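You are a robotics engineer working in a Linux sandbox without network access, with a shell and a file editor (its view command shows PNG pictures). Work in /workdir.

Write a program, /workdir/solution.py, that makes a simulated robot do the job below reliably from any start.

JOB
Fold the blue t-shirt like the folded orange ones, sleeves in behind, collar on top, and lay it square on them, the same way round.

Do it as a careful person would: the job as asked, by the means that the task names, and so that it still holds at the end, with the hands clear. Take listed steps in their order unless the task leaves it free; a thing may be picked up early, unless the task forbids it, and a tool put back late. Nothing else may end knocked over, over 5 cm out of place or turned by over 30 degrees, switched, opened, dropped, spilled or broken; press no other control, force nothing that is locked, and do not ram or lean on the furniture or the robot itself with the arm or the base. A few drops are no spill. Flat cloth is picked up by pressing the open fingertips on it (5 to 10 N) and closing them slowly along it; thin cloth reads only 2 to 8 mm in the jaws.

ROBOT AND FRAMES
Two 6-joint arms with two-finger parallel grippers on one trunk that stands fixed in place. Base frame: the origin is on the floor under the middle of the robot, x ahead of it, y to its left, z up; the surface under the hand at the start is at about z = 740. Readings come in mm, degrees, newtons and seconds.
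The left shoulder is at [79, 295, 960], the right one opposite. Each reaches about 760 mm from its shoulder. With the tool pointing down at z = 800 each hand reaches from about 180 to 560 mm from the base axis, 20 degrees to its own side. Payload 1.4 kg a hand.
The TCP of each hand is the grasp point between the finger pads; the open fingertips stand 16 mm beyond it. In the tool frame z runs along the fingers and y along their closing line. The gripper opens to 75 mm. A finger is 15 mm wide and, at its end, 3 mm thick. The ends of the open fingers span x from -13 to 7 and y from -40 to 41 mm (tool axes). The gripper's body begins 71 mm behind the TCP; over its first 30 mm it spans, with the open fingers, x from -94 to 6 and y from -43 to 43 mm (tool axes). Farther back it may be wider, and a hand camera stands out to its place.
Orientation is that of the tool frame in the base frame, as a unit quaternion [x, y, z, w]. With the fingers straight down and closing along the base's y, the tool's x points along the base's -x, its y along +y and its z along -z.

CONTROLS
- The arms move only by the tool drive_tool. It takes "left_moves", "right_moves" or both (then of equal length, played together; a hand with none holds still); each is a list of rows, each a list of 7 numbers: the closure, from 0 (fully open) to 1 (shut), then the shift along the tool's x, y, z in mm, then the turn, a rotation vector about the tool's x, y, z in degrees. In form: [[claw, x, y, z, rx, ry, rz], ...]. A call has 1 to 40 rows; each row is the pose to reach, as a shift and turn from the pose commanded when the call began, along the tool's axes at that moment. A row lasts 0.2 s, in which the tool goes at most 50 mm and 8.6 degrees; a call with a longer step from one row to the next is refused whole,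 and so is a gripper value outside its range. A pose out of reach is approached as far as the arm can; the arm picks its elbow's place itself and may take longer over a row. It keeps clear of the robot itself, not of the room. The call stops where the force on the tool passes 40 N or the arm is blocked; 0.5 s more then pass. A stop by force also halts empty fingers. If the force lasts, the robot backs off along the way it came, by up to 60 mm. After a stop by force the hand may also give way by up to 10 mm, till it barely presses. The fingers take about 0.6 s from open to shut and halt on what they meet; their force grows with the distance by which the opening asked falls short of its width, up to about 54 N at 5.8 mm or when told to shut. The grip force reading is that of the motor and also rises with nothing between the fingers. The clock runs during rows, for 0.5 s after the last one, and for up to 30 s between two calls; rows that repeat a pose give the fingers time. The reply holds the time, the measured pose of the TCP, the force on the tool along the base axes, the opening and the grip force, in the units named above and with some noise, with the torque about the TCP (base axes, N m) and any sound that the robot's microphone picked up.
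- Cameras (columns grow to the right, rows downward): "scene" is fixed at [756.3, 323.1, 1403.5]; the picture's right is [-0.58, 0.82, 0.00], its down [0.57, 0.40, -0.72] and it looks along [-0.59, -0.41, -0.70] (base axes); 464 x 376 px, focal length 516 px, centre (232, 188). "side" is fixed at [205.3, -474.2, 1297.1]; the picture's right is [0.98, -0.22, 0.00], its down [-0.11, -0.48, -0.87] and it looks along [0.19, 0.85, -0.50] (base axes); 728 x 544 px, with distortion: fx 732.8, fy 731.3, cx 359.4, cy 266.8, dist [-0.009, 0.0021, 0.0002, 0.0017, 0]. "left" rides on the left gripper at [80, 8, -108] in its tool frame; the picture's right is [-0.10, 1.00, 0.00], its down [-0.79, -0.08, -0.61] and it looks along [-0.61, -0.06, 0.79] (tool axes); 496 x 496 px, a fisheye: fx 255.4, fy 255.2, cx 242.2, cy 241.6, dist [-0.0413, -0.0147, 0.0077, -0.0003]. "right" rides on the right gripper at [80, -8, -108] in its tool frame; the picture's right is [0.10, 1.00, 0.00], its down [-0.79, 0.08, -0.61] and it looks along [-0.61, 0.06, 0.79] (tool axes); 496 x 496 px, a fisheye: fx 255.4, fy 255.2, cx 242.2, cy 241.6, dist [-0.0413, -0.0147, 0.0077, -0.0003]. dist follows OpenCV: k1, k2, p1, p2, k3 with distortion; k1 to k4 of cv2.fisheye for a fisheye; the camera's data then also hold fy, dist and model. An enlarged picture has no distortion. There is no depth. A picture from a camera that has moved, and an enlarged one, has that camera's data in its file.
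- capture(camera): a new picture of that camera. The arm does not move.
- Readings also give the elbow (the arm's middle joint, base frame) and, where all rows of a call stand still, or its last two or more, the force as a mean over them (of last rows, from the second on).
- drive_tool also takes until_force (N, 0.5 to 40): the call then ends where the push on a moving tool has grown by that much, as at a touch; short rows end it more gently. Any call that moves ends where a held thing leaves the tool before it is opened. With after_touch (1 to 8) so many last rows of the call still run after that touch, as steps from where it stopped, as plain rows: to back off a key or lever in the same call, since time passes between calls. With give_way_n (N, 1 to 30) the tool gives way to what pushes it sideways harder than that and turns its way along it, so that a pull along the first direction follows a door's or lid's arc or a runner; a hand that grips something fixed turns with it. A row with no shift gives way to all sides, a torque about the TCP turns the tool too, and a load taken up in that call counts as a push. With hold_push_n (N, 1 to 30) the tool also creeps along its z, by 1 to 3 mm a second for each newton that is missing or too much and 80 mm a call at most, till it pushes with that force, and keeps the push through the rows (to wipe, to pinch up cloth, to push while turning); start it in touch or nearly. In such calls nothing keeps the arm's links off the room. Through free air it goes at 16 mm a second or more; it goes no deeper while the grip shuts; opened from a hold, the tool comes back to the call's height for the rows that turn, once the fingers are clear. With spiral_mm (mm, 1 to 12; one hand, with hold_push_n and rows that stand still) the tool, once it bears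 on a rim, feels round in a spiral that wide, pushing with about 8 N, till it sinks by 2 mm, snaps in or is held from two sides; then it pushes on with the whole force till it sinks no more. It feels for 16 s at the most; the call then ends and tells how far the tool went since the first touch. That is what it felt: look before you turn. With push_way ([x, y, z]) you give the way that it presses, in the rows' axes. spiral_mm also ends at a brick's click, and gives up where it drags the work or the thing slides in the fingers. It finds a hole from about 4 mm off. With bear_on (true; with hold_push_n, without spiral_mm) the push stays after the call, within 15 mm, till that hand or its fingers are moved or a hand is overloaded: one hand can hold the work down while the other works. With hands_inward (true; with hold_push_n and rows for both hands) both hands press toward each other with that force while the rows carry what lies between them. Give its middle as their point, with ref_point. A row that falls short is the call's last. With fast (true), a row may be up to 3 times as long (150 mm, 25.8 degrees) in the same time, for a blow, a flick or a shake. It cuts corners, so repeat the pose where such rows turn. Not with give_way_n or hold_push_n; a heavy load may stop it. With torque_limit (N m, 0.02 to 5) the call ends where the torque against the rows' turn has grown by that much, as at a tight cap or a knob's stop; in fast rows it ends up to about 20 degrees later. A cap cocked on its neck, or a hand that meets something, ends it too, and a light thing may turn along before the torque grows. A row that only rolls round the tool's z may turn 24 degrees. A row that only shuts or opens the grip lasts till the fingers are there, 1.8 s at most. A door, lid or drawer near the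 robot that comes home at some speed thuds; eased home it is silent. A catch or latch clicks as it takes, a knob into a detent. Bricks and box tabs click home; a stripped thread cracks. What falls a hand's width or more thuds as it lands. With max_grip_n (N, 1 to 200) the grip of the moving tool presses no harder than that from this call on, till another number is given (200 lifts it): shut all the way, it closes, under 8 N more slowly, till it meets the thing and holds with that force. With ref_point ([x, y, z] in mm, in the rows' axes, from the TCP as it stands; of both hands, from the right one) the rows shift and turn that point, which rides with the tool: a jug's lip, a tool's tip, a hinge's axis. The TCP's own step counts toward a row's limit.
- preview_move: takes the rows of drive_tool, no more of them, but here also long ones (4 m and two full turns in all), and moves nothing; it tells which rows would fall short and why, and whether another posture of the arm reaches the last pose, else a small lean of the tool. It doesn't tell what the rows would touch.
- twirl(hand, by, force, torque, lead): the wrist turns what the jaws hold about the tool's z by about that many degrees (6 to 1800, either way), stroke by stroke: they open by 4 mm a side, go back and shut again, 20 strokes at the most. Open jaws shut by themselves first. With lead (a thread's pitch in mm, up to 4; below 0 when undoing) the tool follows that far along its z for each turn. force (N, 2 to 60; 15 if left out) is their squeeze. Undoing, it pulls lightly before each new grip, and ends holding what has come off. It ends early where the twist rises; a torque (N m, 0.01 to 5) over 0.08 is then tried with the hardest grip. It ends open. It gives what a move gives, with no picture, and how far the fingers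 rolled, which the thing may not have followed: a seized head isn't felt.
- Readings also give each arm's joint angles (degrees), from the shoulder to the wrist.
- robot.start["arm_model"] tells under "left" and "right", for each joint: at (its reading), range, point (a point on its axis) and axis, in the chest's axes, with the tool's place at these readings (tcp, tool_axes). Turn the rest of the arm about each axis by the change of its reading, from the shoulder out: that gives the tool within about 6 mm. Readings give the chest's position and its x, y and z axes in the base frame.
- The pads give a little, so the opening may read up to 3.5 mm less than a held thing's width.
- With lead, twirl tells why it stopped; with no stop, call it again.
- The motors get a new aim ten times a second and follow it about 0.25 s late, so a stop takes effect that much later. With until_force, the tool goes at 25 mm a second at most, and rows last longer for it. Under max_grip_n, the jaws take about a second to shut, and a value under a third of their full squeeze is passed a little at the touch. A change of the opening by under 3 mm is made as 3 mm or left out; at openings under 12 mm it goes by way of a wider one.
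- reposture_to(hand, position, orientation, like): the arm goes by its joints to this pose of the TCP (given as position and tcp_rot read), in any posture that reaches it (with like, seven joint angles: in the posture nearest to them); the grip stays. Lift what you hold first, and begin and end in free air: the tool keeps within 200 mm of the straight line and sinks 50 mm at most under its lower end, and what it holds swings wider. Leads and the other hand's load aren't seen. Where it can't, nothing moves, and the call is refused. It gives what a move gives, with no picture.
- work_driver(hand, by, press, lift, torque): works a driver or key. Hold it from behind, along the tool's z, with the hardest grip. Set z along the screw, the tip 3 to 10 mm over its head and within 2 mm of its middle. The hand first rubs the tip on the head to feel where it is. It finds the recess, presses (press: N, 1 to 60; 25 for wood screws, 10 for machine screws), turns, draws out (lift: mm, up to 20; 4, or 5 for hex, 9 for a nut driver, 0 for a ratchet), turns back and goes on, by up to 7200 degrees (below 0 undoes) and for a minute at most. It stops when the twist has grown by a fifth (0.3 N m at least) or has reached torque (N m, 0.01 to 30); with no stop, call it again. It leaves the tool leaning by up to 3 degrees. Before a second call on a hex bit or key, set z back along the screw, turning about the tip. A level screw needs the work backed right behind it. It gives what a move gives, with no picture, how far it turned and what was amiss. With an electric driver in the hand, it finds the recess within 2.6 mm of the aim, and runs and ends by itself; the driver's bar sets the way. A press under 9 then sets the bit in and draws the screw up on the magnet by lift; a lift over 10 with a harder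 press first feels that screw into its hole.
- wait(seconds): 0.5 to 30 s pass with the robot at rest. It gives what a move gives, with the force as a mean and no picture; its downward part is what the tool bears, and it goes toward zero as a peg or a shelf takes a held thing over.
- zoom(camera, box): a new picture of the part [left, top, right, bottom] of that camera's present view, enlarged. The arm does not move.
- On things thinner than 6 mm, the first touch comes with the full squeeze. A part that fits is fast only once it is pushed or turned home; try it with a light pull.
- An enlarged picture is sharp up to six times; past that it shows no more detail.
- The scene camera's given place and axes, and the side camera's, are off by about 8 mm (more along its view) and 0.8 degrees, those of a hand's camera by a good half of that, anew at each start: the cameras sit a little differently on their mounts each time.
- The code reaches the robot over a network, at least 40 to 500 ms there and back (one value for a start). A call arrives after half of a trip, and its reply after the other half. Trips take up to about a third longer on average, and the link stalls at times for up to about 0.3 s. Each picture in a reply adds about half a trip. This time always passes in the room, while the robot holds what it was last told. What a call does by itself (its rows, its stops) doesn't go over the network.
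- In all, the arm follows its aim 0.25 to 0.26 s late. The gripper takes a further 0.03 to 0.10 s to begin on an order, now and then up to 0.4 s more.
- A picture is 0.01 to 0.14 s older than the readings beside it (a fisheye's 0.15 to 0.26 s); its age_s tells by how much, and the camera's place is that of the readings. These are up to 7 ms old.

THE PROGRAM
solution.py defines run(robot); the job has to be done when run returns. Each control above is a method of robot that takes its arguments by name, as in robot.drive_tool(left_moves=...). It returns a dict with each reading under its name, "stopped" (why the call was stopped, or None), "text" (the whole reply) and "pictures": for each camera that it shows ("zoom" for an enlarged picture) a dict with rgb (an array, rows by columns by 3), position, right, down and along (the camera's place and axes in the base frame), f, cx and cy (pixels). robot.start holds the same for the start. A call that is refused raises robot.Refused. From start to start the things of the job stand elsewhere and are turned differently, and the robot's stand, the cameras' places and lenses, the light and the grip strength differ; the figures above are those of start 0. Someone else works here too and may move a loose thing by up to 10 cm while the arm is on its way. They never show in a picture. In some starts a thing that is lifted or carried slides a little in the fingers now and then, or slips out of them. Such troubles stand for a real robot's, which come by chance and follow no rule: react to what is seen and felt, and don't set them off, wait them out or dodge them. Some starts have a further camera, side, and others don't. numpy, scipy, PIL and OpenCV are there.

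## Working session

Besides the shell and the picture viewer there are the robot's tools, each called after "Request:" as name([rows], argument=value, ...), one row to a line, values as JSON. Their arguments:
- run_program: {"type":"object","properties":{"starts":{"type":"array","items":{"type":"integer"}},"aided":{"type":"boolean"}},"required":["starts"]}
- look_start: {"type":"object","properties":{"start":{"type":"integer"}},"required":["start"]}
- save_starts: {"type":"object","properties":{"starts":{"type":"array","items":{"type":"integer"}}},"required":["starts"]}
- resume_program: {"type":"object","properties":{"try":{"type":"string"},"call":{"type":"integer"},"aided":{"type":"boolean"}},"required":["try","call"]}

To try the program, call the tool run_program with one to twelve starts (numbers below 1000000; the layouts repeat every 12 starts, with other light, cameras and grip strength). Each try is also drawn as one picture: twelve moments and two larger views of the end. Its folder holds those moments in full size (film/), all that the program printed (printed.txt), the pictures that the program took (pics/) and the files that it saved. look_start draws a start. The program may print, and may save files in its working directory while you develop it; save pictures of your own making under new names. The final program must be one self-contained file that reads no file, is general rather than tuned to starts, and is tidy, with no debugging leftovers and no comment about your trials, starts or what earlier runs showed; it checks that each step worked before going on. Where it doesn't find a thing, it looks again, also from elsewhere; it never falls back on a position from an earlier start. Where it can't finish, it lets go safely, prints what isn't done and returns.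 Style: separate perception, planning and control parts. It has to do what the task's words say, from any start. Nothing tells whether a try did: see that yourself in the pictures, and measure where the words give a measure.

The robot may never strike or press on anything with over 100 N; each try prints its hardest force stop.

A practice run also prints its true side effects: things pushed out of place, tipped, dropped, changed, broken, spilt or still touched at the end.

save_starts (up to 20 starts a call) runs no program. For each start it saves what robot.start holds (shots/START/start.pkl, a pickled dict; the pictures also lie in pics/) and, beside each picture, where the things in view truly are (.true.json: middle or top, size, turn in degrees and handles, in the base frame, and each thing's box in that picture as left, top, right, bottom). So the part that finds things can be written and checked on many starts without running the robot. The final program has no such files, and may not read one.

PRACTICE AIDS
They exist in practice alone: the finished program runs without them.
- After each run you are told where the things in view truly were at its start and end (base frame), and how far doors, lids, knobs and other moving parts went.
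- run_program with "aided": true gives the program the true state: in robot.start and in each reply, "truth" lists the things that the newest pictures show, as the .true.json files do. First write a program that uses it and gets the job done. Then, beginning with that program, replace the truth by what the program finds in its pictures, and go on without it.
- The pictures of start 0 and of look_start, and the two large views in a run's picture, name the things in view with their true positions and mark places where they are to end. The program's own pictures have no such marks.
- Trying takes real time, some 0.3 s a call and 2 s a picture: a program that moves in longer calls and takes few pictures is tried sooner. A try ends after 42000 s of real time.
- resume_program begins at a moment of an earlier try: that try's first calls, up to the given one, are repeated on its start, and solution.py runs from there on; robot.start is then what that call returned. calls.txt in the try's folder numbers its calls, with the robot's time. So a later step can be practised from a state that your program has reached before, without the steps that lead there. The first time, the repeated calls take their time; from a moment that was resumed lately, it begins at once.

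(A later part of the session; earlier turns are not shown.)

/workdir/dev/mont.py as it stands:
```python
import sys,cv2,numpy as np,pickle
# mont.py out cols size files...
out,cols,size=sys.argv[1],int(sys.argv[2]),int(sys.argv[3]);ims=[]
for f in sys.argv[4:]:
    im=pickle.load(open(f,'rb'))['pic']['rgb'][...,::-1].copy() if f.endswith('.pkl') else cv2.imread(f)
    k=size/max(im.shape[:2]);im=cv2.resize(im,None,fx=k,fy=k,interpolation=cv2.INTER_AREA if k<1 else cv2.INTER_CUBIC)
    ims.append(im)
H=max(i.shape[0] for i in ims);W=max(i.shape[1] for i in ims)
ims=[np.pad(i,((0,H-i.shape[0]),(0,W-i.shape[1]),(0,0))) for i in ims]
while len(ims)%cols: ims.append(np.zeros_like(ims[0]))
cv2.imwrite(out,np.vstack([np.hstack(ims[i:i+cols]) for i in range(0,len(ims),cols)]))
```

```bash
cd /workdir; cat src/d_plan.py src/g_control.py
```

```text
# ======================================================================================
# Planning: where the arms can be, and routes for both of them
# ======================================================================================

SHELF_LOW, SHELF_HIGH = np.array([-200.0, -437.0, 600.0]), np.array([163.0, 437.0, 862.0])
MAST, MAST_RADIUS, UPPER_ARM_RADIUS = np.array([-40.0, 0.0]), 27.0, 48.0
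# Balls that wrap an arm: the link that carries each, its place from that link's end, and its radius.
BALLS = np.array([[1, 0, 0, 0, 51], [1, 0, 0, -100, 48], [2, -200, 0, -8, 34], [2, -155, -10, -3, 32], [2, -101, -5, 4, 27],
                  [2, -51, -11, -1, 27], [2, 12, -10, -3, 42], [3, 2, 3, -7, 38], [3, 64, 5, -1, 42],
                  [4, -10, 42, -76, 20], [4, -10, -51, -68, 16], [4, -88, 35, -84, 12], [4, -88, -52, -78, 12],
                  [4, -40, 0, -121, 30], [4, 33, 0, -123, 12], [4, 83, 8, -130, 18],
                  [4, -2, 35, -15, 12], [4, -7, -34, -18, 14]], float)
ABOVE_FINGERS = slice(0, -2)
BERTH = BALLS[:, 4] + np.r_[27, 6, 8, 15, 8, 4, 3, np.zeros(len(BALLS) - 7)]  # elbow and forearm need more from the other arm
PINCH_FORCE = 7.0


class Unreachable(Failure):
    """The arms cannot go where a plan wants them."""


def arm_balls(hand, q):
    points, axes = arm_chain(hand, q)
    links, places = BALLS[:, 0].astype(int), BALLS[:, 1:4] * [1, SIDE[hand], 1]
    return points[..., links, :] + (axes[..., links, :, :] @ places[..., None])[..., 0]


def body_gap(hand, balls):
    """How far an arm keeps from the shelf that carries it, from the mast and from its own upper arm."""
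    shelf = norm(np.maximum(np.maximum(SHELF_LOW - balls, balls - SHELF_HIGH), 0))
    gaps = np.minimum(shelf, norm(balls[..., :2] - MAST) - MAST_RADIUS)
    out, way = balls - shoulder(hand), balls[..., :1, :] - shoulder(hand)
    share = np.clip((out * way).sum(-1) / (way * way).sum(-1), -0.4, 1)
    own = np.where(BALLS[:, 0] > 2, norm(out - share[..., None] * way) - UPPER_ARM_RADIUS, np.inf)
    return (np.minimum(gaps, own) - BALLS[:, 4]).min(-1)


def arms_gap(left, right):
    squares = ((left ** 2).sum(-1)[..., :, None] + (right ** 2).sum(-1)[..., None, :]
               - 2 * left @ np.swapaxes(right, -1, -2))
    return (np.sqrt(np.maximum(squares, 0)) - BERTH[:, None] - BERTH).min((-1, -2))


def lean_share(height):
    """How much of a slope may go into leaning: none for a pinch, little near the table."""
    return np.clip(height / 120, 0.3, 1.0) if height else 0.0


def sloping(hand, points, yaws, slopes, share):
    """Poses whose fingers slope away from the shoulder."""
    off = np.radians(outward(hand, points) - yaws)
    tilts = slopes * (np.cos(off) if share else 1.0)
    return np.stack(np.broadcast_arrays(*np.moveaxis(points, -1, 0), yaws, tilts, share * slopes * np.sin(off)), -1)


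@dataclass
class Stance:
    """Poses of a hand at one place, with what each costs and the balls round the arm as it touches and as it presses."""
    poses: np.ndarray
    costs: np.ndarray
    balls: np.ndarray


class Space:
    """Tells how much room the arms have: in their joints, from the robot, the table and the pile."""

    def __init__(self, calibration, pile=None):
        self.calibration, self.pile = calibration, pile
        self.caution = 0.0  # added to the room between the arms, after the robot has found it too little

    def room(self, hand, poses, push=0.0):
        """Margins of one arm, scaled so that 0 is just enough and 5 is ample, and the balls round it."""
        joints = joints_for(hand, poses)
        readings = joints - self.calibration.errors[hand][:6]
        if push:
            joints = readings = readings + yielding(hand, joints, push)
        balls = arm_balls(hand, (joints + readings) / 2)
        below = balls[..., 2] - TABLE_Z + 8 * push
        if self.pile:
            below = np.minimum(below, np.maximum(below - PILE_HEIGHT, self.pile.outside(balls)))
        gaps = [(body_gap(hand, arm_balls(hand, readings)) - 4) / 2,
                ((below - BALLS[:, 4])[..., ABOVE_FINGERS].min(-1) - 4) / 2]
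        return np.concatenate([joint_margins(readings) - 2, np.stack(gaps, -1)], -1), balls

    def margins(self, poses):
        """All margins for poses of both hands, which stand side by side in the last axis but one."""
        (left, left_balls), (right, right_balls) = (self.room(hand, poses[..., i, :]) for i, hand in enumerate(HANDS))
        return np.concatenate([left, right, (arms_gap(left_balls, right_balls)[..., None] - 6) / 4], -1)

    def ground(self, place):
        return PILE_HEIGHT if self.pile and self.pile.outside(place) < 5 else 0.0

    def settle(self, hand, place, height, yaw):
        """The pose at this place and yaw that slopes just enough to leave the arm room."""
        slopes = np.arange(0.0, 86.0, 5.0)
        poses = sloping(hand, at_height(place, height), natural_yaw(hand, place, yaw), slopes, lean_share(height))
        return poses[np.argmax(np.minimum(self.room(hand, poses)[0].min(-1), 9) - slopes / 30)]

    def settle_both(self, places, height, yaws, wished_tilts):
        """Likewise for two hands so near that they could meet. A change of tilt wrings the cloth, and worse if the
        fingers turn away from the other hand; a lean only bends it."""
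        tilts, leans = (a.ravel() for a in np.meshgrid(np.arange(-50.0, 81, 5), lean_share(height) * np.arange(-70.0, 71, 7)))
        stances = []
        for hand, place, other, yaw, wish in zip(HANDS, places, places[::-1], yaws, wished_tilts):
            poses = np.stack(np.broadcast_arrays(*at_height(place, height), yaw, tilts, leans), -1)
            margins, balls = self.room(hand, poses)
            inward = (tilts - wish) * np.sign(heading(yaw) @ (other - place))
            costs = (np.maximum(inward / 30, -inward / 15) ** 2 + (leans / 70) ** 2
                     + (np.maximum(7 - margins.min(-1), 0) / 3) ** 2 + np.maximum(2 - margins.min(-1), 0) ** 2)
            best = np.argsort(costs)[:130]
            stances.append(Stance(poses[best], costs[best], balls[best]))
        left, right = stances
        costs = left.costs[:, None] + right.costs + (np.maximum(36 - arms_gap(left.balls[:, None], right.balls), 0) / 14) ** 2
        i, j = np.unravel_index(costs.argmin(), costs.shape)
        return {"left": left.poses[i], "right": right.poses[j]}

    def stance(self, hand, place, closing, play, wish=None, slide=(0.0, 0.0), tilt=0.0):
        """The ways to pinch at `place`, closing within `play` of `closing`; those near the yaw `wish` and `tilt` cost less."""
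        turns = np.arange(-play, play + 1, 10.0 if play > 15 else 5.0)
        senses, turns, tilts = (a.ravel() for a in np.meshgrid([-90, 90], turns, np.arange(0, 46, 5.0)))
        ground = self.ground(place)
        poses = sloping(hand, at_height(place, ground), natural_yaw(hand, place, closing + senses + turns), 0, 0)
        poses[:, TILT] = tilts
        (free, balls), (pressed, pressed_balls) = self.room(hand, poses), self.room(hand, poses, PINCH_FORCE)
        fingertips = place + np.multiply.outer([0.5, -0.5], OPENING * heading(poses[:, YAW] + 90))
        least = np.minimum(np.minimum(free, pressed).min(-1), -self.calibration.table.outside(fingertips).max(0) / 2)
        if any(slide):
            least = np.minimum(least, self.room(hand, poses - np.r_[slide, 0, 0, 0, 0])[0].min(-1))
        if self.pile and not ground:
            least = np.minimum(least, (self.pile.outside(balls[:, -2:]).min(-1) - 14) / 2)
        costs = abs(tilts - tilt) / 45 + (turns / (play + 10)) ** 2 + np.maximum(6 - least, 0) / 4
        if wish is not None:
            costs += np.clip(abs(wrap(poses[:, YAW] - wish)) - play, 0, 70) / 40
        good = np.nonzero(least > 1.5)[0]
        good = good[np.argsort(costs[good])[:140]]
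        return Stance(poses[good], costs[good], np.stack([balls[good], pressed_balls[good]], 1))

    def together(self, places, closings, play, wishes=(None, None), slide=(0.0, 0.0), tilts=(0.0, 0.0)):
        """The cost and the poses of the best way for both hands to pinch at once; no poses if there is none."""
        left, right = (self.stance(*asked, play, wish, slide, tilt)
                       for *asked, wish, tilt in zip(HANDS, places, closings, wishes, tilts))
        gaps = arms_gap(left.balls[:, None], right.balls).min(-1)
        costs = np.where(gaps > 8 + self.caution, left.costs[:, None] + right.costs + np.maximum(25 - gaps, 0) / 12, np.inf)
        if not np.isfinite(costs).any():
            return np.inf, None
        i, j = np.unravel_index(costs.argmin(), costs.shape)
        return costs[i, j], {"left": left.poses[i], "right": right.poses[j]}


class Reach:
    """A table of the room that an arm has, by place and direction, in the best of some poses."""

    GRID, STEP = Grid((-210, -1020), (840, 1050), 30.0), 15.0

    def __init__(self, space, hand, poses_for, push=0.0):
        ways = np.arange(0.0, 360.0 + self.STEP, self.STEP)
        near = abs(norm(self.GRID.points - shoulder(hand)[:2]) - 480) < 350
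        self.table = np.full((*self.GRID.shape, len(ways)), -30.0)
        for poses in poses_for(self.GRID.points[near][:, None], ways):
            self.table[near] = np.maximum(self.table[near], space.room(hand, poses, push)[0].min(-1))

    def cost(self, places, *ways):
        """Nothing where the arm has ample room in one of these directions, and much where it has none."""
        cells = np.moveaxis(self.GRID.to_cells(np.atleast_2d(places)), -1, 0)[::-1]
        margin = np.max([ndimage.map_coordinates(self.table, np.broadcast_arrays(*cells, way % 360 / self.STEP),
                                                 order=1, mode="nearest") for way in ways], 0)
        return np.maximum(6 - margin, 0) / 5 + 1.5 * np.clip(2.5 - margin, 0, 12)


@functools.lru_cache(None)
def holding_reach(calibration, hand, height):
    """The reach, by yaw, of a hand that holds cloth at this height or pinches it on the table."""
    def poses_for(places, yaws):
        for slope in (0.0, 15.0, 30.0, 45.0, 60.0) if height < 100 else (40.0, 60.0, 80.0):
            yield sloping(hand, at_height(places, height), yaws, slope, lean_share(height))

    return Reach(Space(calibration), hand, poses_for, 0.0 if height else PINCH_FORCE)


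ROW_SECONDS = 0.2
TURN_SPEED, LADEN_TURN_SPEED = 100.0, 60.0  # degrees per second; the soft wrists trail in quick turns
CLOSE_GAP = 170.0  # hands nearer to each other than this would wring cloth out of the jaws in quick turns


def lifted(pose, by):
    return pose + [0, 0, by, 0, 0, 0]


def placed(pose, place, height):
    return np.r_[at_height(place, height), pose[3:]]


@dataclass
class Row:
    """Both hands' poses, openings and downward pushes at the end of one row of the drive."""
    poses: np.ndarray
    widths: np.ndarray
    pushes: np.ndarray


class Route:
    """A path of both hands, put together leg by leg; `rows` bends it to where the arms can be."""

    def __init__(self, space, start):
        self.space = space
        self.wish, self.slack, self.legs = [start.poses], [np.zeros((2, 6))], []
        self.widths, self.pushes = start.widths.copy(), np.zeros(2)

    def end(self, hand):
        return self.wish[-1][HANDS.index(hand)]

    def jaws(self, hands, width, push=0.0):
        """The opening and the push for the legs that follow."""
        for hand in hands:
            self.widths[HANDS.index(hand)], self.pushes[HANDS.index(hand)] = width, push

    def move(self, goals, speed=300.0, exact=False):
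        """Straight to `goals`, in one row at least; the turn of the tools may give unless `exact`."""
        start = self.wish[-1]
        goal = np.array([goals.get(hand, self.end(hand)) for hand in HANDS])
        count = int(max(norm(goal[:, :3] - start[:, :3]).max() / 40, abs(goal - start)[:, 3:].max() / 12)) + 1
        for poses in np.linspace(start, goal, count + 1)[1:]:
            self.wish.append(poses)
            self.slack.append(np.array([self._slack(pose, width, push > 0 or (exact and hand in goals))
                                        for hand, pose, width, push in zip(HANDS, poses, self.widths, self.pushes)]))
        self.legs.append((len(self.wish) - 1 - count, len(self.wish), speed, self.widths.copy(), self.pushes.copy()))

    def shift(self, hands, by, speed=300.0, exact=False):
        self.move({hand: self.end(hand) + np.r_[by, 0, 0, 0] for hand in hands}, speed, exact)

    def pause(self, rows):
        for _ in range(rows):
            self.legs.append((len(self.wish) - 1, len(self.wish), 1.0, self.widths.copy(), self.pushes.copy()))

    @staticmethod
    def _slack(pose, width, exact):
        """How far a pose may stray: a hand that holds cloth keeps its place, a low one its level."""
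        if exact:
            return np.zeros(6)
        aloft = np.clip((pose[2] - TABLE_Z - 20) / 120, 0, 1)
        shift = 30.0 * max(aloft - 0.6, 0) / 0.4 if width > 0 else 0.0
        return np.array([shift, shift, shift / 2, 6 + 9 * aloft, 8 + 14 * aloft, 0.5 + 20 * aloft])

    def _bend(self):
        """The poses nearest to the wished ones that leave the arms room, changing smoothly."""
        wish, slack = np.array(self.wish), np.array(self.slack)
        count = len(wish)
        steps = sparse.kron(sparse.diags([1.0, -1.0], [0, 1], (count - 1, count)), sparse.eye(12))
        steps = steps @ sparse.diags((slack / [8, 8, 8, 5, 5, 5]).ravel())
        keep = sparse.eye(12 * count) + steps.T @ steps
        probes = np.r_[np.zeros((1, 12)), 0.01 * np.eye(12)].reshape(13, 1, 2, 6)
        x, best = np.zeros_like(wish), (-np.inf, wish)
        for attempt in range(24):
            margins = self.space.margins(wish + slack * (x + probes))
            least = margins[0][slack.any((1, 2))].min(initial=9.0)
            best = max(best, (least, wish + slack * x), key=lambda found: found[0])
            if least > 3.5 or (attempt > 9 and best[0] > 1.5):
                break
            wants = 1.5 * np.logaddexp(0, 5 - margins)
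            slopes = np.moveaxis(wants[1:] - wants[0], 0, -1) / 0.01
            blocks = np.swapaxes(slopes, 1, 2) @ slopes
            curvature = keep + sparse.bsr_matrix((blocks, np.arange(count), np.arange(count + 1)))
            step = spsolve(curvature.tocsc(), keep @ x.ravel() + (slopes * wants[0][..., None]).sum(1).ravel())
            x -= np.clip(step.reshape(x.shape), -0.8, 0.8) * (1.0 if attempt < 6 else 0.5)
        return best

    def possible(self):
        return self._bend()[0] > 0.5

    def rows(self):
        least, poses = self._bend()
        if least < -1.5:
            raise Unreachable("the arms have no room for this move")
        rows = []
        for first, end, speed, widths, pushes in self.legs:
            leg = poses[first:end]
            steps = np.diff(leg, axis=0)
            turn_speed = TURN_SPEED if widths.any() or norm(leg[0, 0, :3] - leg[0, 1, :3]) > CLOSE_GAP else LADEN_TURN_SPEED
            seconds = np.maximum(norm(steps[..., :3]) / speed, norm(steps[..., 3:]) / turn_speed).max(-1, initial=1e-6)
            clock = np.r_[0.0, np.cumsum(seconds)]
            for moment in np.linspace(0, clock[-1], int(clock[-1] / ROW_SECONDS) + 2)[1:]:
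                pose = [np.interp(moment, clock, track) for track in leg.reshape(-1, 12).T]
                rows.append(Row(np.reshape(pose, (2, 6)), widths, pushes))
        return rows


# ======================================================================================
# Control: the arms and their cameras
# ======================================================================================

MAX_ROWS, MAX_CALL_TURN, PLAIN_SHIFT, PLAIN_TURN = 40, 160.0, 49.5, 8.5


class Stopped(Failure):
    """A move did not run to its end."""


class Arms:
    """Plays rows of true poses on the robot, and takes pictures with the hands' cameras."""

    def __init__(self, robot, calibration):
        self.robot, self.calibration = robot, calibration
        self.space = Space(calibration)
        self.reply = robot.start
        self.aims = [self._read_frame(hand) for hand in HANDS]
        self.take_bearings()

    def _read_frame(self, hand):
        return (np.array(self.reply[hand + "_position"], float),
                Rotation.from_quat(self.reply[hand + "_tcp_rot"]).as_matrix())

    def _read_joints(self, hand):
        return np.delete(np.array(self.reply[hand + "_joint angles"], float), 2)

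    def pose(self, hand):
        return self.calibration.true_pose(hand, self._read_joints(hand))

    def opening(self, hand):
        return self.reply[hand + "_grip_width"]

    def holds_cloth(self, hand):
        return 1.2 < self.opening(hand) < 16

    def take_bearings(self):
        """Go on from where the hands truly are."""
        widths = np.array([min(self.opening(hand), OPENING) for hand in HANDS])
        self.row = Row(np.array([self.pose(hand) for hand in HANDS]), widths * (widths > 16), np.zeros(2))

    def picture(self, hand, box=None):
        if box is None:
            data = self.robot.capture(camera=hand)["pictures"][hand]
        else:
            data = self.robot.zoom(camera=hand, box=box)["pictures"]["zoom"]
        return self.calibration.locate(Picture(hand, data, self._read_joints(hand)))

    @contextlib.contextmanager
    def route(self, rise=0.0):
        """A route from where the hands are, to be filled with legs; it is played, higher by `rise`, as the block ends."""
        route = Route(self.space, self.row)
        yield route
        self.play([replace(row, poses=lifted(row.poses, rise)) for row in route.rows()])

    def open_jaws(self):
        self.reply = self.robot.drive_tool(left_moves=[[0.0] * 7] * 3, right_moves=[[0.0] * 7] * 3)
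        self.take_bearings()

    def _aims(self, row):
        """The TCP frames to command so that the soft arms truly stand and push as the row says."""
        aims = []
        for hand, pose, push in zip(HANDS, row.poses, row.pushes):
            joints = joints_for(hand, pose)
            tip, axes = tool_frame(hand, self.calibration.readings_for(hand, joints) + yielding(hand, joints, push))
            aims.append((tip - FINGERTIP * axes[:, 2], axes))
        return aims

    def play(self, rows):
        while rows:
            moves, aims, fast = ([], []), self.aims, False
            for row in rows[:MAX_ROWS]:
                ahead = self._aims(row)
                turns = [turn_between(old[1], new[1]) for old, new in zip(self.aims, ahead)]
                if norm(np.array(turns)).max() > MAX_CALL_TURN:
                    break
                for i, (place, axes) in enumerate(ahead):
                    origin, frame = self.aims[i]
                    fast |= norm(place - aims[i][0]) > PLAIN_SHIFT or norm(turn_between(aims[i][1], axes)) > PLAIN_TURN
                    moves[i].append(np.r_[1 - row.widths[i] / OPENING, frame.T @ (place - origin), turns[i]].tolist())
                aims = ahead
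            self._drive(moves, bool(fast), aims, rows[len(moves[0]) - 1])
            rows = rows[len(moves[0]):]

    def _drive(self, moves, fast, aims, last):
        preview = self.robot.preview_move(left_moves=moves[0], right_moves=moves[1])["text"]
        if "fall short" in preview:
            raise Unreachable(preview)
        self.reply = self.robot.drive_tool(left_moves=moves[0], right_moves=moves[1], fast=fast)
        self.aims, self.row = aims, last
        if self.reply["stopped"] or "out of reach" in self.reply["text"]:
            self.aims = [self._read_frame(hand) for hand in HANDS]
            self.take_bearings()
            raise Stopped(self.reply["stopped"] or "a hand fell short")
```

```bash
cd /workdir/runs; python3 ../dev/mont.py /tmp/m.png 6 333 038_start72/top_{03,04,05,06,07,08,09,10,11,12,13,14,15,16}_* 038_start73/top_{04,05,06,07,08,09,10,11,12,13}_*
```

```text
(no output)
```

View /tmp/m.png

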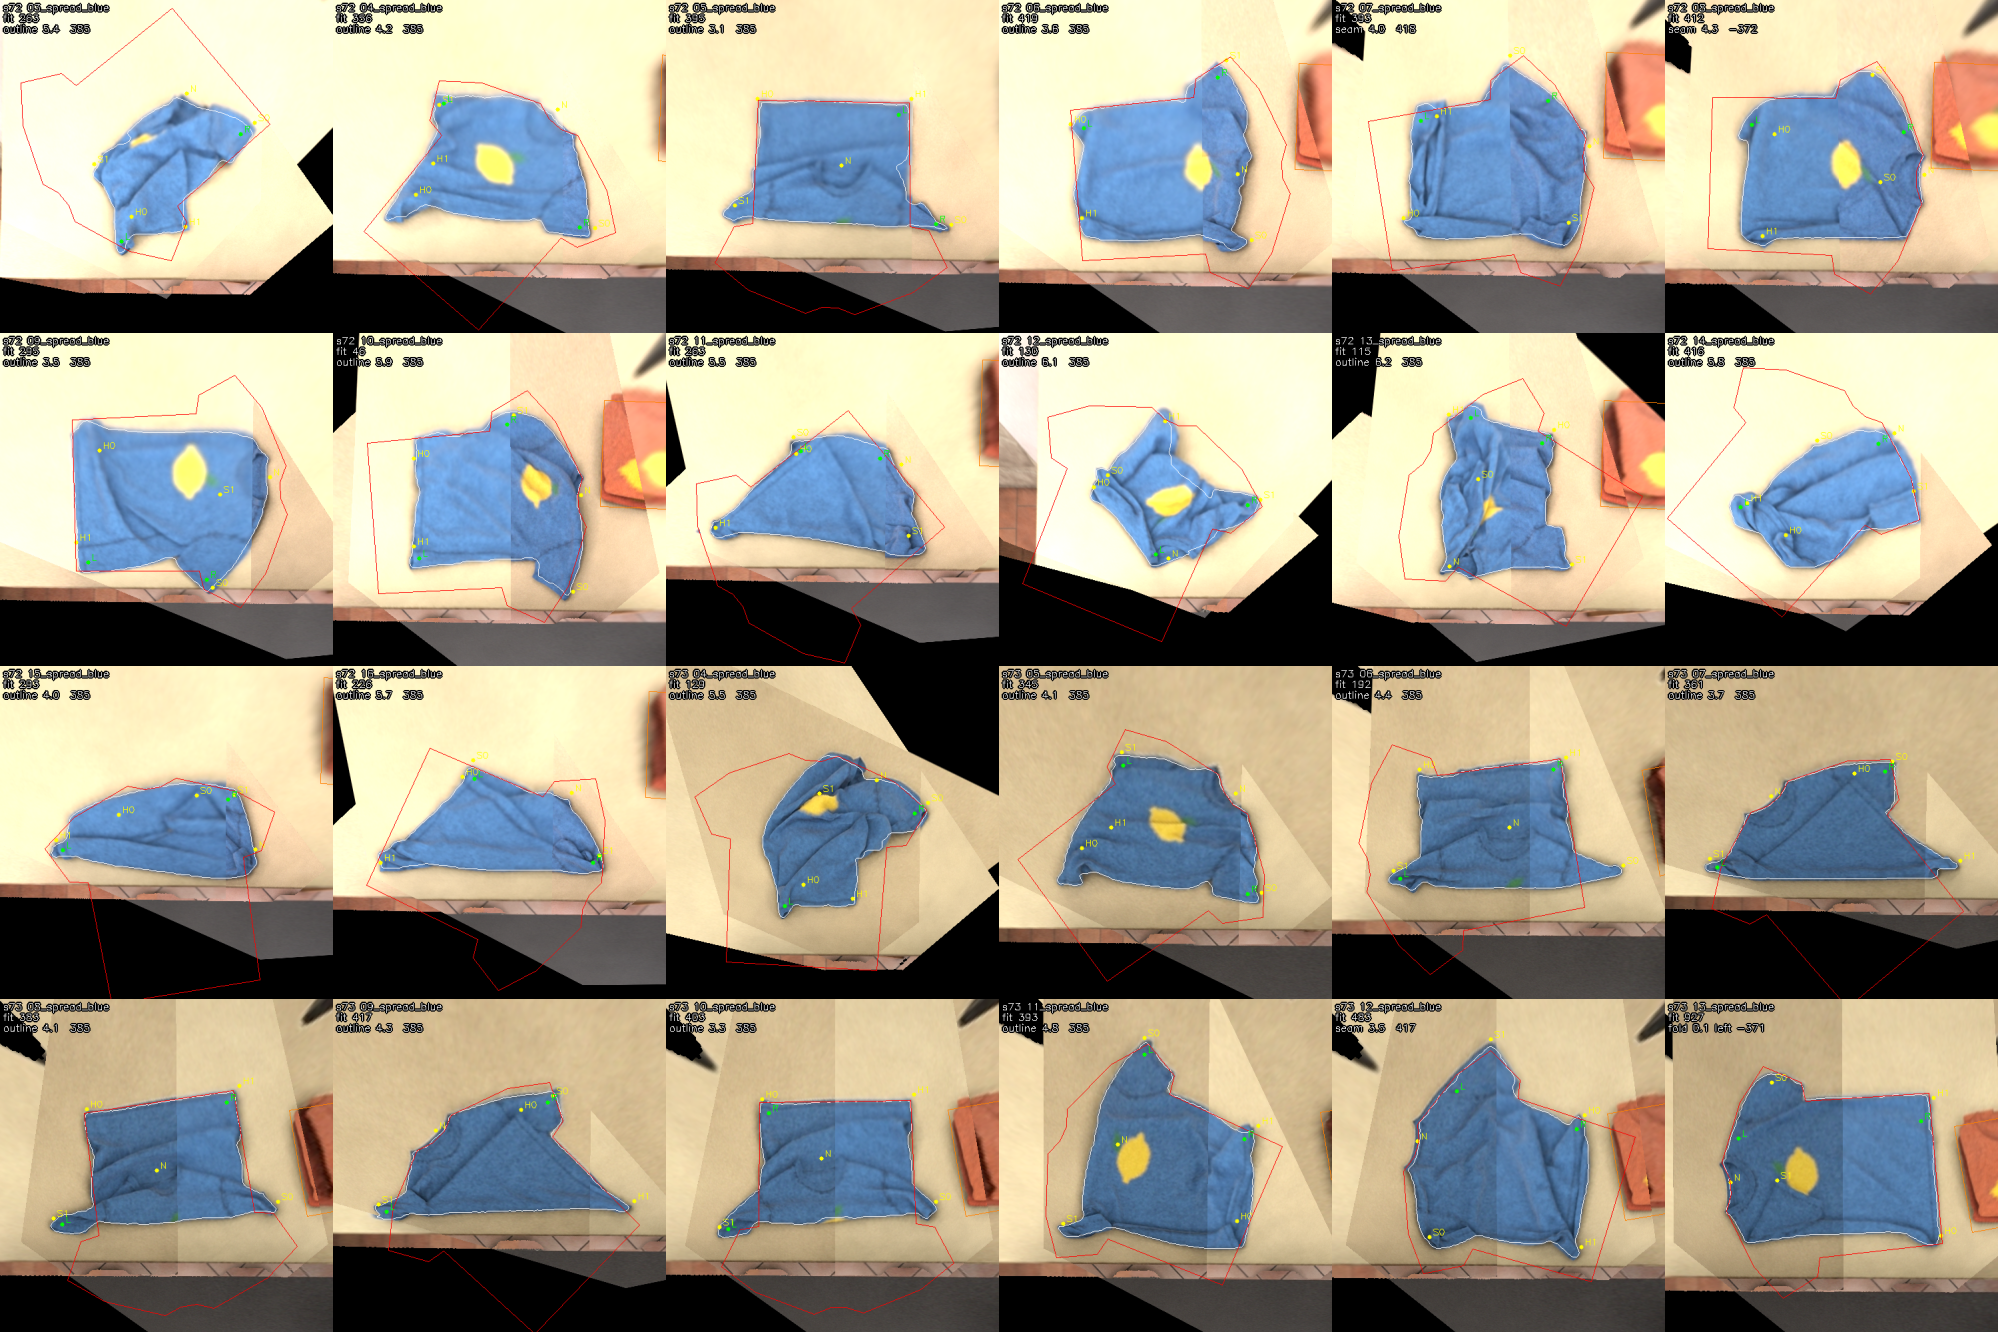

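```bash
cd /workdir
cd runs; python3 ../dev/mont.py /tmp/m.png 6 333 038_start77/top_{02,04,06,07,08,09,10,11,12,14,15,17,19}_* 038_start80/top_{03,06,07,08,09,13,14,15,16}_* 038_start76/top_0{1,3}*; grep -h -E ">> (shove|pile|HOLD)" 038_start77/log.txt | cut -c1-210 | head -8; grep ">> LOOK" 038_start76/log.txt | cut -c1-120
```

```text
>> pile c[599, 76] a32.3 L244 W223
>> shove Pusher(hand='left', width=0, tilt=-12, lean=10, cost=1.0) from c[599, 76] a32.3 L244 W223 to c[660, 119] a39.1 L244 W223 goal c[660, 119] a39.1 L244 W223 [498, -6, 740, -140, -12, 10] [581, 32, 740, -1
>> pile c[661, 121] a41.8 L244 W223
>> shove Pusher(hand='left', width=0, tilt=-12, lean=22, cost=1.5) from c[661, 121] a41.8 L244 W223 to c[703, 25] a41.8 L244 W223 goal c[703, 25] a41.8 L244 W223 [607, 233, 740, 98, -12, -22] [654, 126, 740, 97
>> pile c[710, 34] a42.4 L244 W225
>> HOLD outline 7.1 rank 0 gap 168 slack True lay [340, 260] -10.0 310 30.8 None | first [('outline', 7.1), ('outline', 7.3), ('outline', 7.4), ('outline', 7.4), ('outline', 7.4)]
>> HOLD outline 5.9 rank 1 gap 281 slack True lay [340, 260] -10.0 310 30.8 None | first [('outline', 5.7), ('outline', 5.9), ('outline', 5.9), ('outline', 6.2), ('outline', 6.3)]
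>> HOLD outline 5.2 rank 2 gap 254 slack True lay [340, 260] -10.0 310 30.8 None | first [('outline', 3.8), ('outline', 3.9), ('outline', 5.2), ('outline', 6.5), ('outline', 6.6)]
>> LOOK 01_start_orange area 46406 print 6618 cut True centre [111, -602] {'corners': [[337.0, -409.0, 770.0], [532.0, -
>> LOOK 02_start_orange area 49593 print 7143 cut True centre [113, -594] {'corners': [[337.0, -409.0, 770.0], [532.0, -
>> LOOK 03_start_orange area 49368 print 7087 cut True centre [114, -592] {'corners': [[337.0, -409.0, 770.0], [532.0, -
```

View /tmp/m.png

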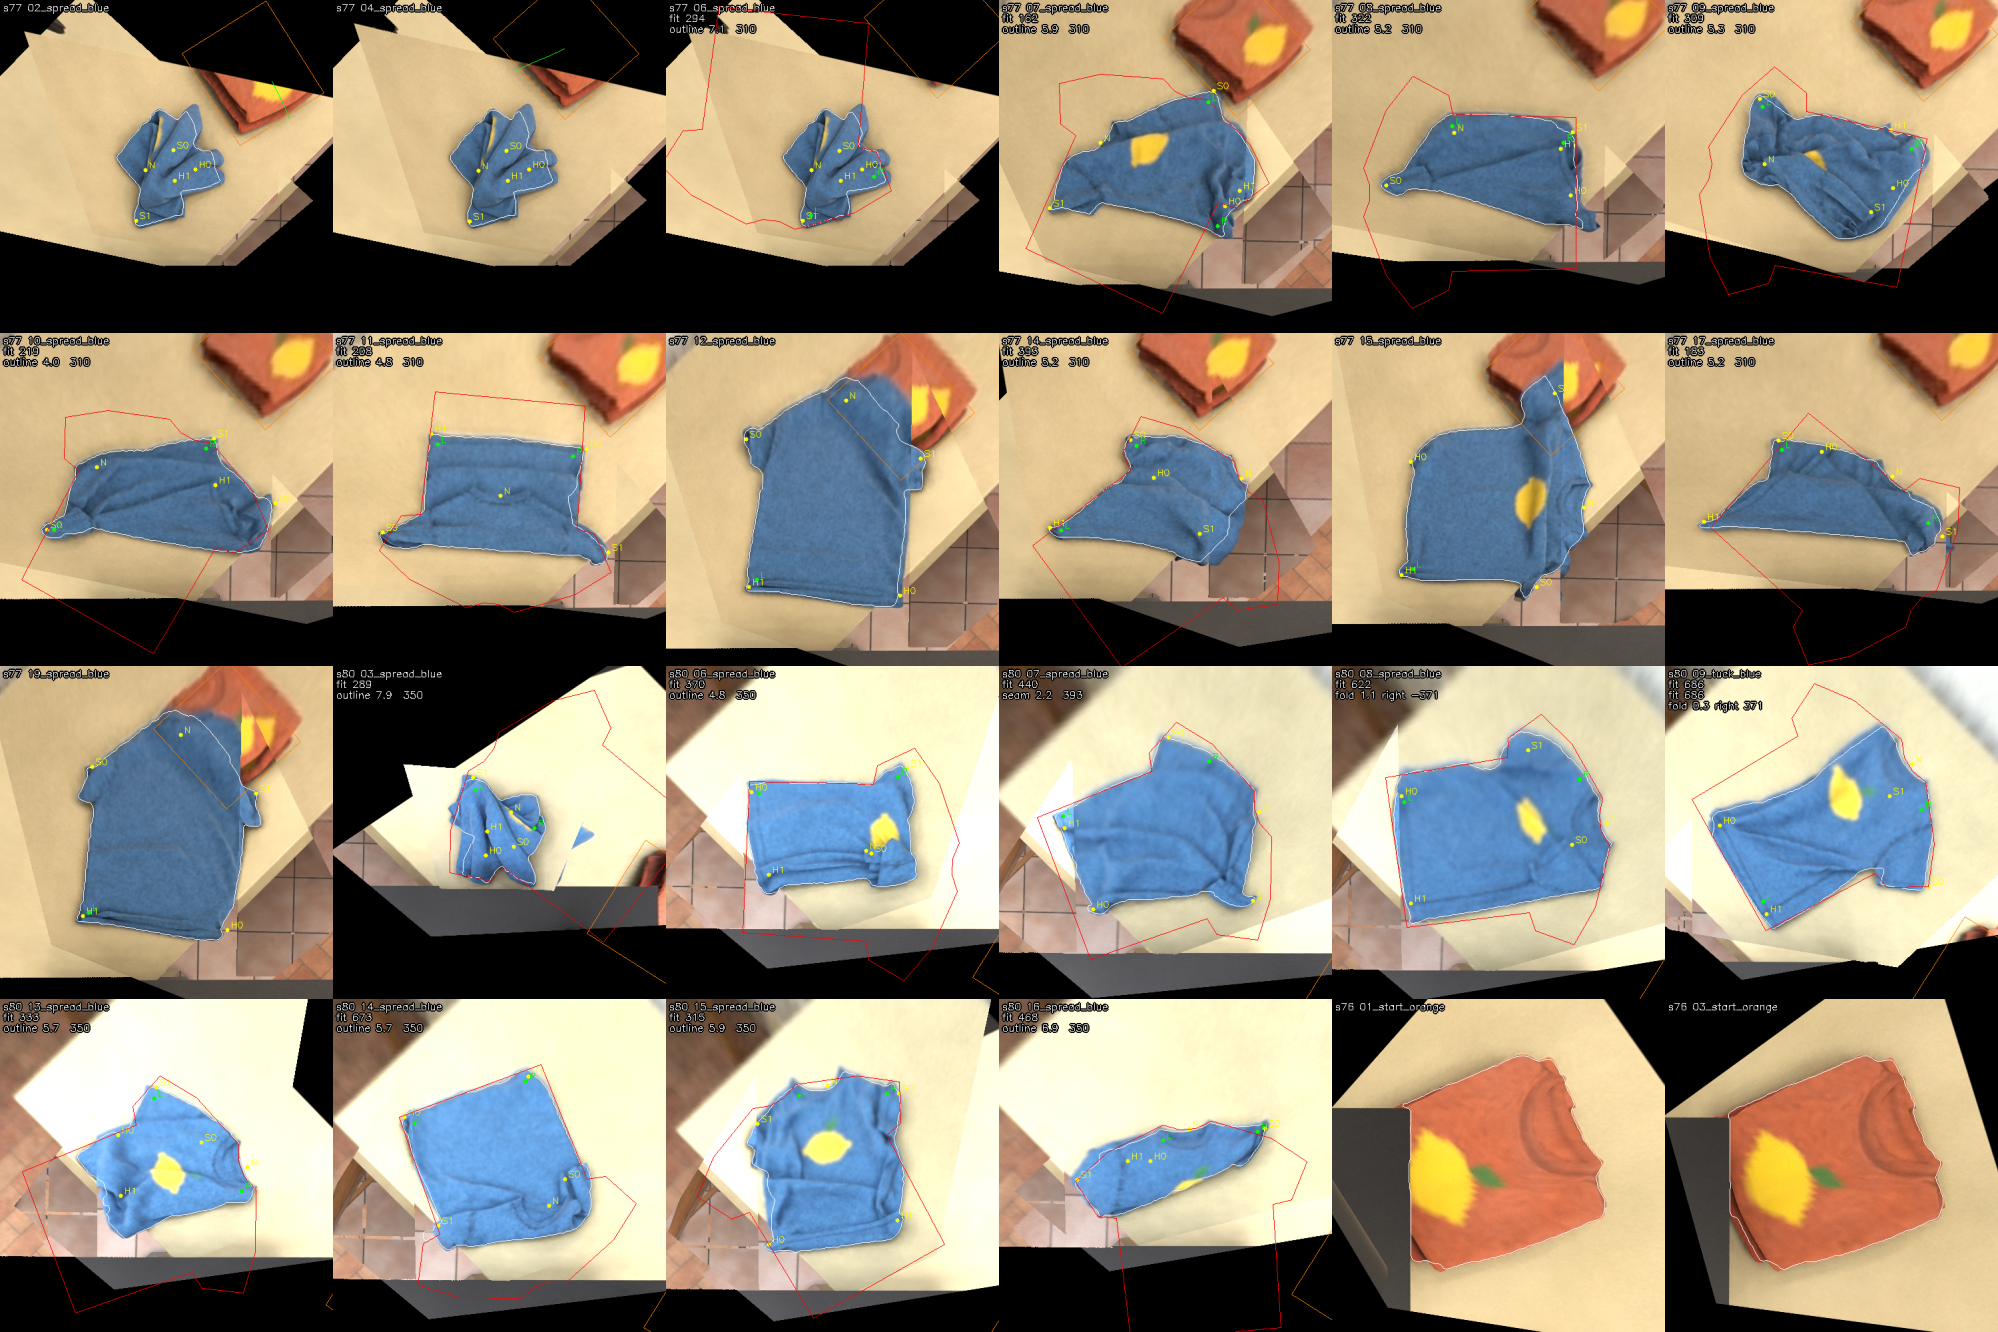

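```bash
cd /workdir; cat src/f_pile.py; cat dev/chain.py; cat dev/geo.py; cat dev/rp.py
```

```text
# ======================================================================================
# Planning: pushing the pile to where both hands reach over it, and back
# ======================================================================================

FINGER_FACE, SHOVE_LAG = 7.0, 12.0  # from the fingertips' middle to their flat side; how far they trail when pushing
FRICTION_RADII = np.array([75.0, 115.0])  # between which the pile's friction on the table acts
TIP_STROKE = 110.0  # how far a single tip may push before the next look


def cheapest(costs, extra, limit=200):
    """The index at which the costs, with an `extra` cost that is dear to reckon, are least, and that total."""
    best = (int(np.argmin(costs)), np.inf)
    for index in np.argsort(costs)[:limit]:
        if costs[index] >= best[1]:
            break
        best = min(best, (index, costs[index] + extra(index)), key=lambda found: found[1])
    return best


def overhang(table, points, margin=10.0):
    return (np.maximum(table.outside(points) + margin, 0) / 50) ** 2


def crowding(boxes, other, margin=25.0):
    corners = other.corners().reshape(4, *[1] * np.ndim(boxes.angle), 2)
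    gap = np.minimum(other.outside(boxes.corners()).min(0), boxes.outside(corners).min(0))
    return (np.maximum(margin - np.minimum(gap, other.outside(boxes.centre)), 0) / 16) ** 2


def misplacement(boxes, home):
    """One where the boxes are as far from home as they may be left."""
    return np.hypot(norm(boxes.centre - home.centre) / 28, wrap(boxes.angle - home.angle) / 17)


def leading_with(box, turn):
    """The box as it is moved: its length runs toward the edge that lies `turn` (quarter turns, in degrees) from its top."""
    sides = (box.width, box.length) if turn % 180 else (box.length, box.width)
    return Rectangle(box.centre, box.angle + turn, *sides)


def shoved(box, drift, bend, run):
    """Where a box gets to on an arc that sets off `drift` beside its length and curves by `bend` radians a mm."""
    turn = np.degrees(bend * run)
    chord = run * np.sinc(turn / 360)
    return replace(box, centre=box.centre + chord[..., None] * heading(box.angle + drift + turn / 2), angle=box.angle + turn)


def push_offsets(box, drift, bend):
    """Between which places, left of its rear side's middle, a push has to act for the box to follow that arc."""
    return -np.multiply.outer(FRICTION_RADII ** 2, bend) - box.length / 2 * np.sin(np.radians(drift))


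@dataclass(frozen=True)
class Pusher:
    """A way to push: with both fingers, which steer, or with a single leaning tip, which reaches farther."""
    hand: str
    width: float
    tilt: float
    lean: float
    cost: float

    def poses(self, places, ways):
        yaws = natural_yaw(self.hand, places, ways + 180)
        off = outward(self.hand, places) - yaws
        if self.lean:
            yaws = yaws + np.sign(off) * np.clip(abs(off) - 105, 0, 35)
        return np.stack(np.broadcast_arrays(*np.moveaxis(at_height(places, 0.0), -1, 0), yaws, self.tilt,
                                            self.lean * np.sign(off)), -1)

    @functools.lru_cache(None)
    def reach(self, calibration):
        return Reach(Space(calibration), self.hand, lambda places, ways: [self.poses(places, ways)])


PUSHERS = [Pusher(hand, *kind) for hand in HANDS for kind in
           ((OPENING, -14, 0, 0.0), (OPENING, -8, 0, 0.4), (0, -12, 10, 1.0), (0, -12, 22, 1.5), (0, -12, 33, 3.0))]


@dataclass
class Shove:
    """A push on the side of the pile that `turn` leads away from, `offset` left of its middle."""
    pile: Rectangle
    turn: float
    pusher: Pusher
    offset: float
    drift: float
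    bend: float
    run: float

    def _after(self, run):
        return shoved(leading_with(self.pile, self.turn), self.drift, self.bend, run)

    @property
    def stroke(self):
        return self.run / np.ceil(self.run / TIP_STROKE) if self.pusher.lean else self.run

    @property
    def goal(self):
        return leading_with(self._after(self.run), -self.turn)

    @property
    def end(self):
        return leading_with(self._after(self.stroke), -self.turn)

    @property
    def poses(self):
        boxes = self._after(np.linspace(0, self.stroke + SHOVE_LAG, int(self.stroke / 40) + 2))
        return self.pusher.poses(boxes.point(-boxes.length / 2 - FINGER_FACE, self.offset), boxes.angle)


class PileMover:
    """Finds a short series of pushes that leaves the pile well placed."""

    DRIFT, BEND, RUN = np.meshgrid(np.arange(-18.0, 19, 6), np.linspace(-1 / 180, 1 / 180, 15), np.arange(0.0, 620, 15))

    def __init__(self, calibration):
        self.calibration = calibration

    def _efforts(self, pile, turn, garment):
        """Where each arc takes the pile and what it costs, and a function that gives the shove along one of them."""
        boxes = shoved(leading_with(pile, turn), self.DRIFT, self.BEND, self.RUN)
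        acts = push_offsets(boxes, self.DRIFT[..., :1], self.BEND[..., :1])
        ways = [(pusher, acts.mean(0) + shift) for pusher in PUSHERS for shift in ((0,) if pusher.lean else (-22, 0, 22))]
        costs = np.full((len(ways), *self.RUN.shape), np.inf)
        for cost, (pusher, offset) in zip(costs, ways):
            reach, first = pusher.reach(self.calibration), boxes.pick(np.s_[:, :, :1])
            landing = first.point(-boxes.length / 2 - FINGER_FACE - RUN_UP, offset[..., None])
            start = reach.cost(landing, first.angle) + (100 * (garment.outside(landing) < 45) if garment else 0)
            start += 100 * (abs(offset) > boxes.width / 2 - 25 - pusher.width / 2)
            if start.min() < 1.5:
                room = np.maximum(reach.cost(boxes.point(-boxes.length / 2, offset[..., None]), boxes.angle), start)
                room = np.maximum.accumulate(room, -1)
                steering = 0.3 * self.RUN / TIP_STROKE if pusher.lean else (((acts - offset) / 30) ** 4).max(0)
                cost[:] = np.where(room < 1.5, room + pusher.cost + steering, np.inf)
        trouble = 20 * overhang(self.calibration.table, boxes.corners(), 0).sum(0) + (crowding(boxes, garment) if garment else 0)
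        efforts = (costs.min(0) + np.maximum.accumulate(trouble, -1) - trouble[..., :1] + np.where(self.RUN, 0.7, np.inf)
                   + self.RUN / 300 + (self.DRIFT / 20) ** 2 + (self.BEND * 200) ** 2)

        def shove(index):
            arc = np.unravel_index(index, self.RUN.shape)
            pusher, offset = ways[costs[(slice(None), *arc)].argmin()]
            return Shove(pile, turn, pusher, offset[arc[:2]][0], self.DRIFT[arc], self.BEND[arc], self.RUN[arc])

        ends = leading_with(boxes, -turn)
        return replace(ends, centre=ends.centre.reshape(-1, 2), angle=ends.angle.ravel()), efforts.ravel(), shove

    def plan(self, pile, goal_cost, garment=None, depth=2, extra=lambda end: 0.0):
        """The least cost of pushes and of where they leave the pile, with an `extra` cost of that place; and the pushes."""
        series = [(goal_cost(pile).item(), 0.0, pile, [])]
        front = series[:]
        for _ in range(depth):
            front = sorted((longer for old in front for longer in self._extended(*old[1:], goal_cost, garment, 200 // len(front))),
                           key=lambda found: found[0])
            series, front = series + front, front[:1] + front[1::len(front) // 24 + 1]
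        index, cost = cheapest(np.array([found[0] for found in series]), lambda i: extra(series[i][2]), 100)
        return cost, series[index][3]

    def _extended(self, spent, pile, shoves, goal_cost, garment, count):
        """The best ways to go on with one more push on each side, no two of which end alike."""
        for turn in (90, -90, 0, 180):
            ends, efforts, shove = self._efforts(pile, turn, garment)
            arcs = np.nonzero(efforts < 12)[0]
            totals = spent + efforts[arcs] + goal_cost(ends.pick(arcs))
            order = np.argsort(totals)
            cells = np.round(np.c_[ends.centre[arcs] / 25, ends.angle[arcs] / 8])[order]
            for k in order[np.sort(np.unique(cells, axis=0, return_index=True)[1])[:count]]:
                yield totals[k], spent + efforts[arcs[k]], ends.pick(arcs[k]), shoves + [shove(arcs[k])]

    def homing(self, pile, home, garment=None, depth=2):
        return self.plan(pile, lambda piles: 2.5 * misplacement(piles, home) ** 2, garment, depth)
"planned chain per layout: chain.py layouts..."
from geo import *
ST.update({n%12:sorted(glob.glob(f'/workdir/runs/033_start{n}/state_*'))[0][14:-4] for n in(60,61,62,63,64,66,67,69,70,71)})
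def pp(P): return ' '.join(str(f0(P[h][[0,1,3,4,5]])) for h in HANDS)
def one(n):
    out=[];P,d=planner(ST[n]);t=time.time();S=P.clearing(None)
    if S: P.space.pile=S[-1].goal;P=Planner(P.space,P.pile_home)
    B=P.berth;sp=P.space
    out.append(f'== {n} pile {rect(sp.pile)} cost {P.stacking_cost(sp.pile).item():.1f} berth {rect(B)} {P.stacking_cost(B).item():.1f} ({time.time()-t:.0f}s)')
    for collar in HANDS:
        for trail in(1,-1):
            lay=P.lay(Hold('fold',0,None,None,1.,346.,np.zeros(2)),425.,trail,collar);mid,up=lay.span.moved(trail*(TOP_FOLD-GRIP)).middle,lay.span.angle+90*SIDE[collar]
            c,poses=across_pinch(sp,Span(mid,up,120.));line=f'  {collar[0]} {trail:2} lay {f0(lay.span.middle)} {lay.span.angle:.0f} {lay.travel:.0f} c{lay.cost:.1f} M1 {c:.1f}'
            if poses and (trail==-1 or n in(4,5,8)) and os.environ.get("FULL"):
                H=Span.held_by(poses);L=P.packet_lay(H,205.);line+=f' {pp(poses)} s{f0(H.skews)}\n       packet {f0(L.span.middle)} {L.span.angle:.0f} {L.travel:.0f} c{L.cost:.1f} toes {f0(L.span.toes)} start {pp(L.span.moved(L.travel).poses(sp,HALF_HANG+30))}'
                S2=Space(sp.calibration,B);c,D=across_pinch(S2,replace(L.span.moved(-5),gap=122.),True)
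                if D:
                    H=Span.held_by(D);H=replace(H,toes=stacking_toes(H,20),middle=B.point(-80,0),angle=B.angle,floor=41,gap=132.)
                    line+=f'\n       D {c:.1f} {pp(D)} s{f0(H.skews)} start {pp(H.moved(210).poses(S2,220))} end {pp(H.poses(S2,15))}'
            out.append(line+(" "+pp(poses) if poses and not os.environ.get("FULL") else ""))
    return '\n'.join(out)
if __name__=='__main__':
    from multiprocessing import Pool
    with Pool(2) as p:
        for x in p.imap(one,map(int,sys.argv[1:])): print(x)
"geometry of layouts: reach of both arms on the table"
import sys;sys.path.insert(0,'/workdir/dev')
from looks import *
import trial;trial.said=lambda *a:0
ST={4:'032_start40/state_032_spread',5:'032_start41/state_028_spread',8:'018_start32/state_028_spread'}
def planner(state):
    d=pickle.load(open(f'/workdir/runs/{state}.pkl','rb'));sp=Space(d['calibration'],replace(d['pile'],length=244,width=215));return Planner(sp,sp.pile),d
class Map:
    def __init__(s,P,k=.5):
        s.k=k;g=Grid((-150,-800),(850,800),1/k);pts=g.points.reshape(-1,2);im=np.full((len(pts),3),255,np.uint8);on=P.table.outside(pts)<0;im[on]=(215,230,235)
        for c,h in zip((0,2),HANDS):
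            r=P.reach(h,0);o=outward(h,pts);im[(r.cost(pts,o)<.8)&on,c]-=50;im[(r.cost(pts,o+90,o-90)<.8)&on,c]-=50
        im[(pts[:,0]<163)&(abs(pts[:,1])<437)]=150
        s.im=im.reshape(*g.shape,3).transpose(1,0,2)[::-1,::-1].copy()
        for x in range(0,801,100): s.poly([(x,-800),(x,800)],(200,200,200));s.text((x,790),x)
        for y in range(-800,801,100): s.poly([(-150,y),(850,y)],(200,200,200));s.text((-140,y),y)
        s.box(P.space.pile,(0,128,255))
    def Q(s,p): p=np.asarray(p,float)[...,:2];return np.round(np.stack([800-p[...,1],850-p[...,0]],-1)*s.k).astype(np.int32)
    def poly(s,p,c,w=1): cv2.polylines(s.im,[s.Q(p)],True,c,w)
    def text(s,p,t,c=(0,0,0)): cv2.putText(s.im,str(t),tuple(s.Q(p).tolist()),0,.4,c,1)
    def box(s,b,c,w=2): s.poly(b.corners(),c,w);s.poly([b.centre,b.point(b.length/2,0)],c,w)
if __name__=='__main__':
    I=[]
    for n,st in ST.items():
        P,d=planner(st);m=Map(P,.42);h=P.home;m.poly([h.span.place(x) for x in HANDS],(255,0,0),2);m.text(d['whereabouts'],'heap');print(n,rect(P.table),h,rect(P.space.pile),P.stacking_cost(P.space.pile));m.box(P.berth,(0,0,255),1);I.append(m.im)
    cv2.imwrite('/tmp/m.png',np.hstack(I))
"replay a spreading step offline: rp.py run_dir look_no"
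import sys;sys.path.insert(0,'/workdir/dev')
from fake import *
import trial,glob
from trial import *
sys.modules['trial'].said=lambda *a:print('  ',*a)
class Replay(Job):
    def __init__(s,run,look):
        f=glob.glob(f'/workdir/runs/{run}/look_{look:02d}*')[0];s.L=L=pickle.load(open(f,'rb'))
        st=[x for x in sorted(glob.glob(f'/workdir/runs/{run}/state_*')) if int(x.split('state_')[1][:3])<L['call']][-1];d=pickle.load(open(st,'rb'))
        s.fake=F=Fake(0);F.verbose=False;F.p=dict(zip(HANDS,d['aims']));F.start.update(F.reply());super().__init__(F)
        s.calibration=s.arms.calibration=s.space.calibration=d['calibration'];s.space.pile=d['pile'];s.arms.row=d['row'];s.pile_home=d.get('pile_home') or d['pile'];s.planner=Planner(s.space,s.pile_home);s.laid=L['laid'];s.whereabouts=d['whereabouts']
    def look_at_shirt(s,heights=FLAT):
        with s.arms.route() as r: r.move({h:survey_pose(h,s.whereabouts) for h in HANDS},QUICK)
        return sol.Survey([fat(p) for p in s.L['pictures']],s.L['table'],Picture.blue,heights)
    def pinch(s,poses,*a): print('   pinch',*[f0(p) for p in poses.values()]);super().pinch(poses,*a)
    def pull_taut(s,span,height): return span.gap+20
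    def look_at_pile(s,p): pass
    def shove(s,t): print('   shove',t.pusher,rect(t.end));super().shove(t)
if __name__=='__main__':
    J=Replay(sys.argv[1],int(sys.argv[2]));t=time.time();print(getattr(J,(sys.argv[3:]or['spread'])[0])().__name__,round(time.time()-t),'s')
```

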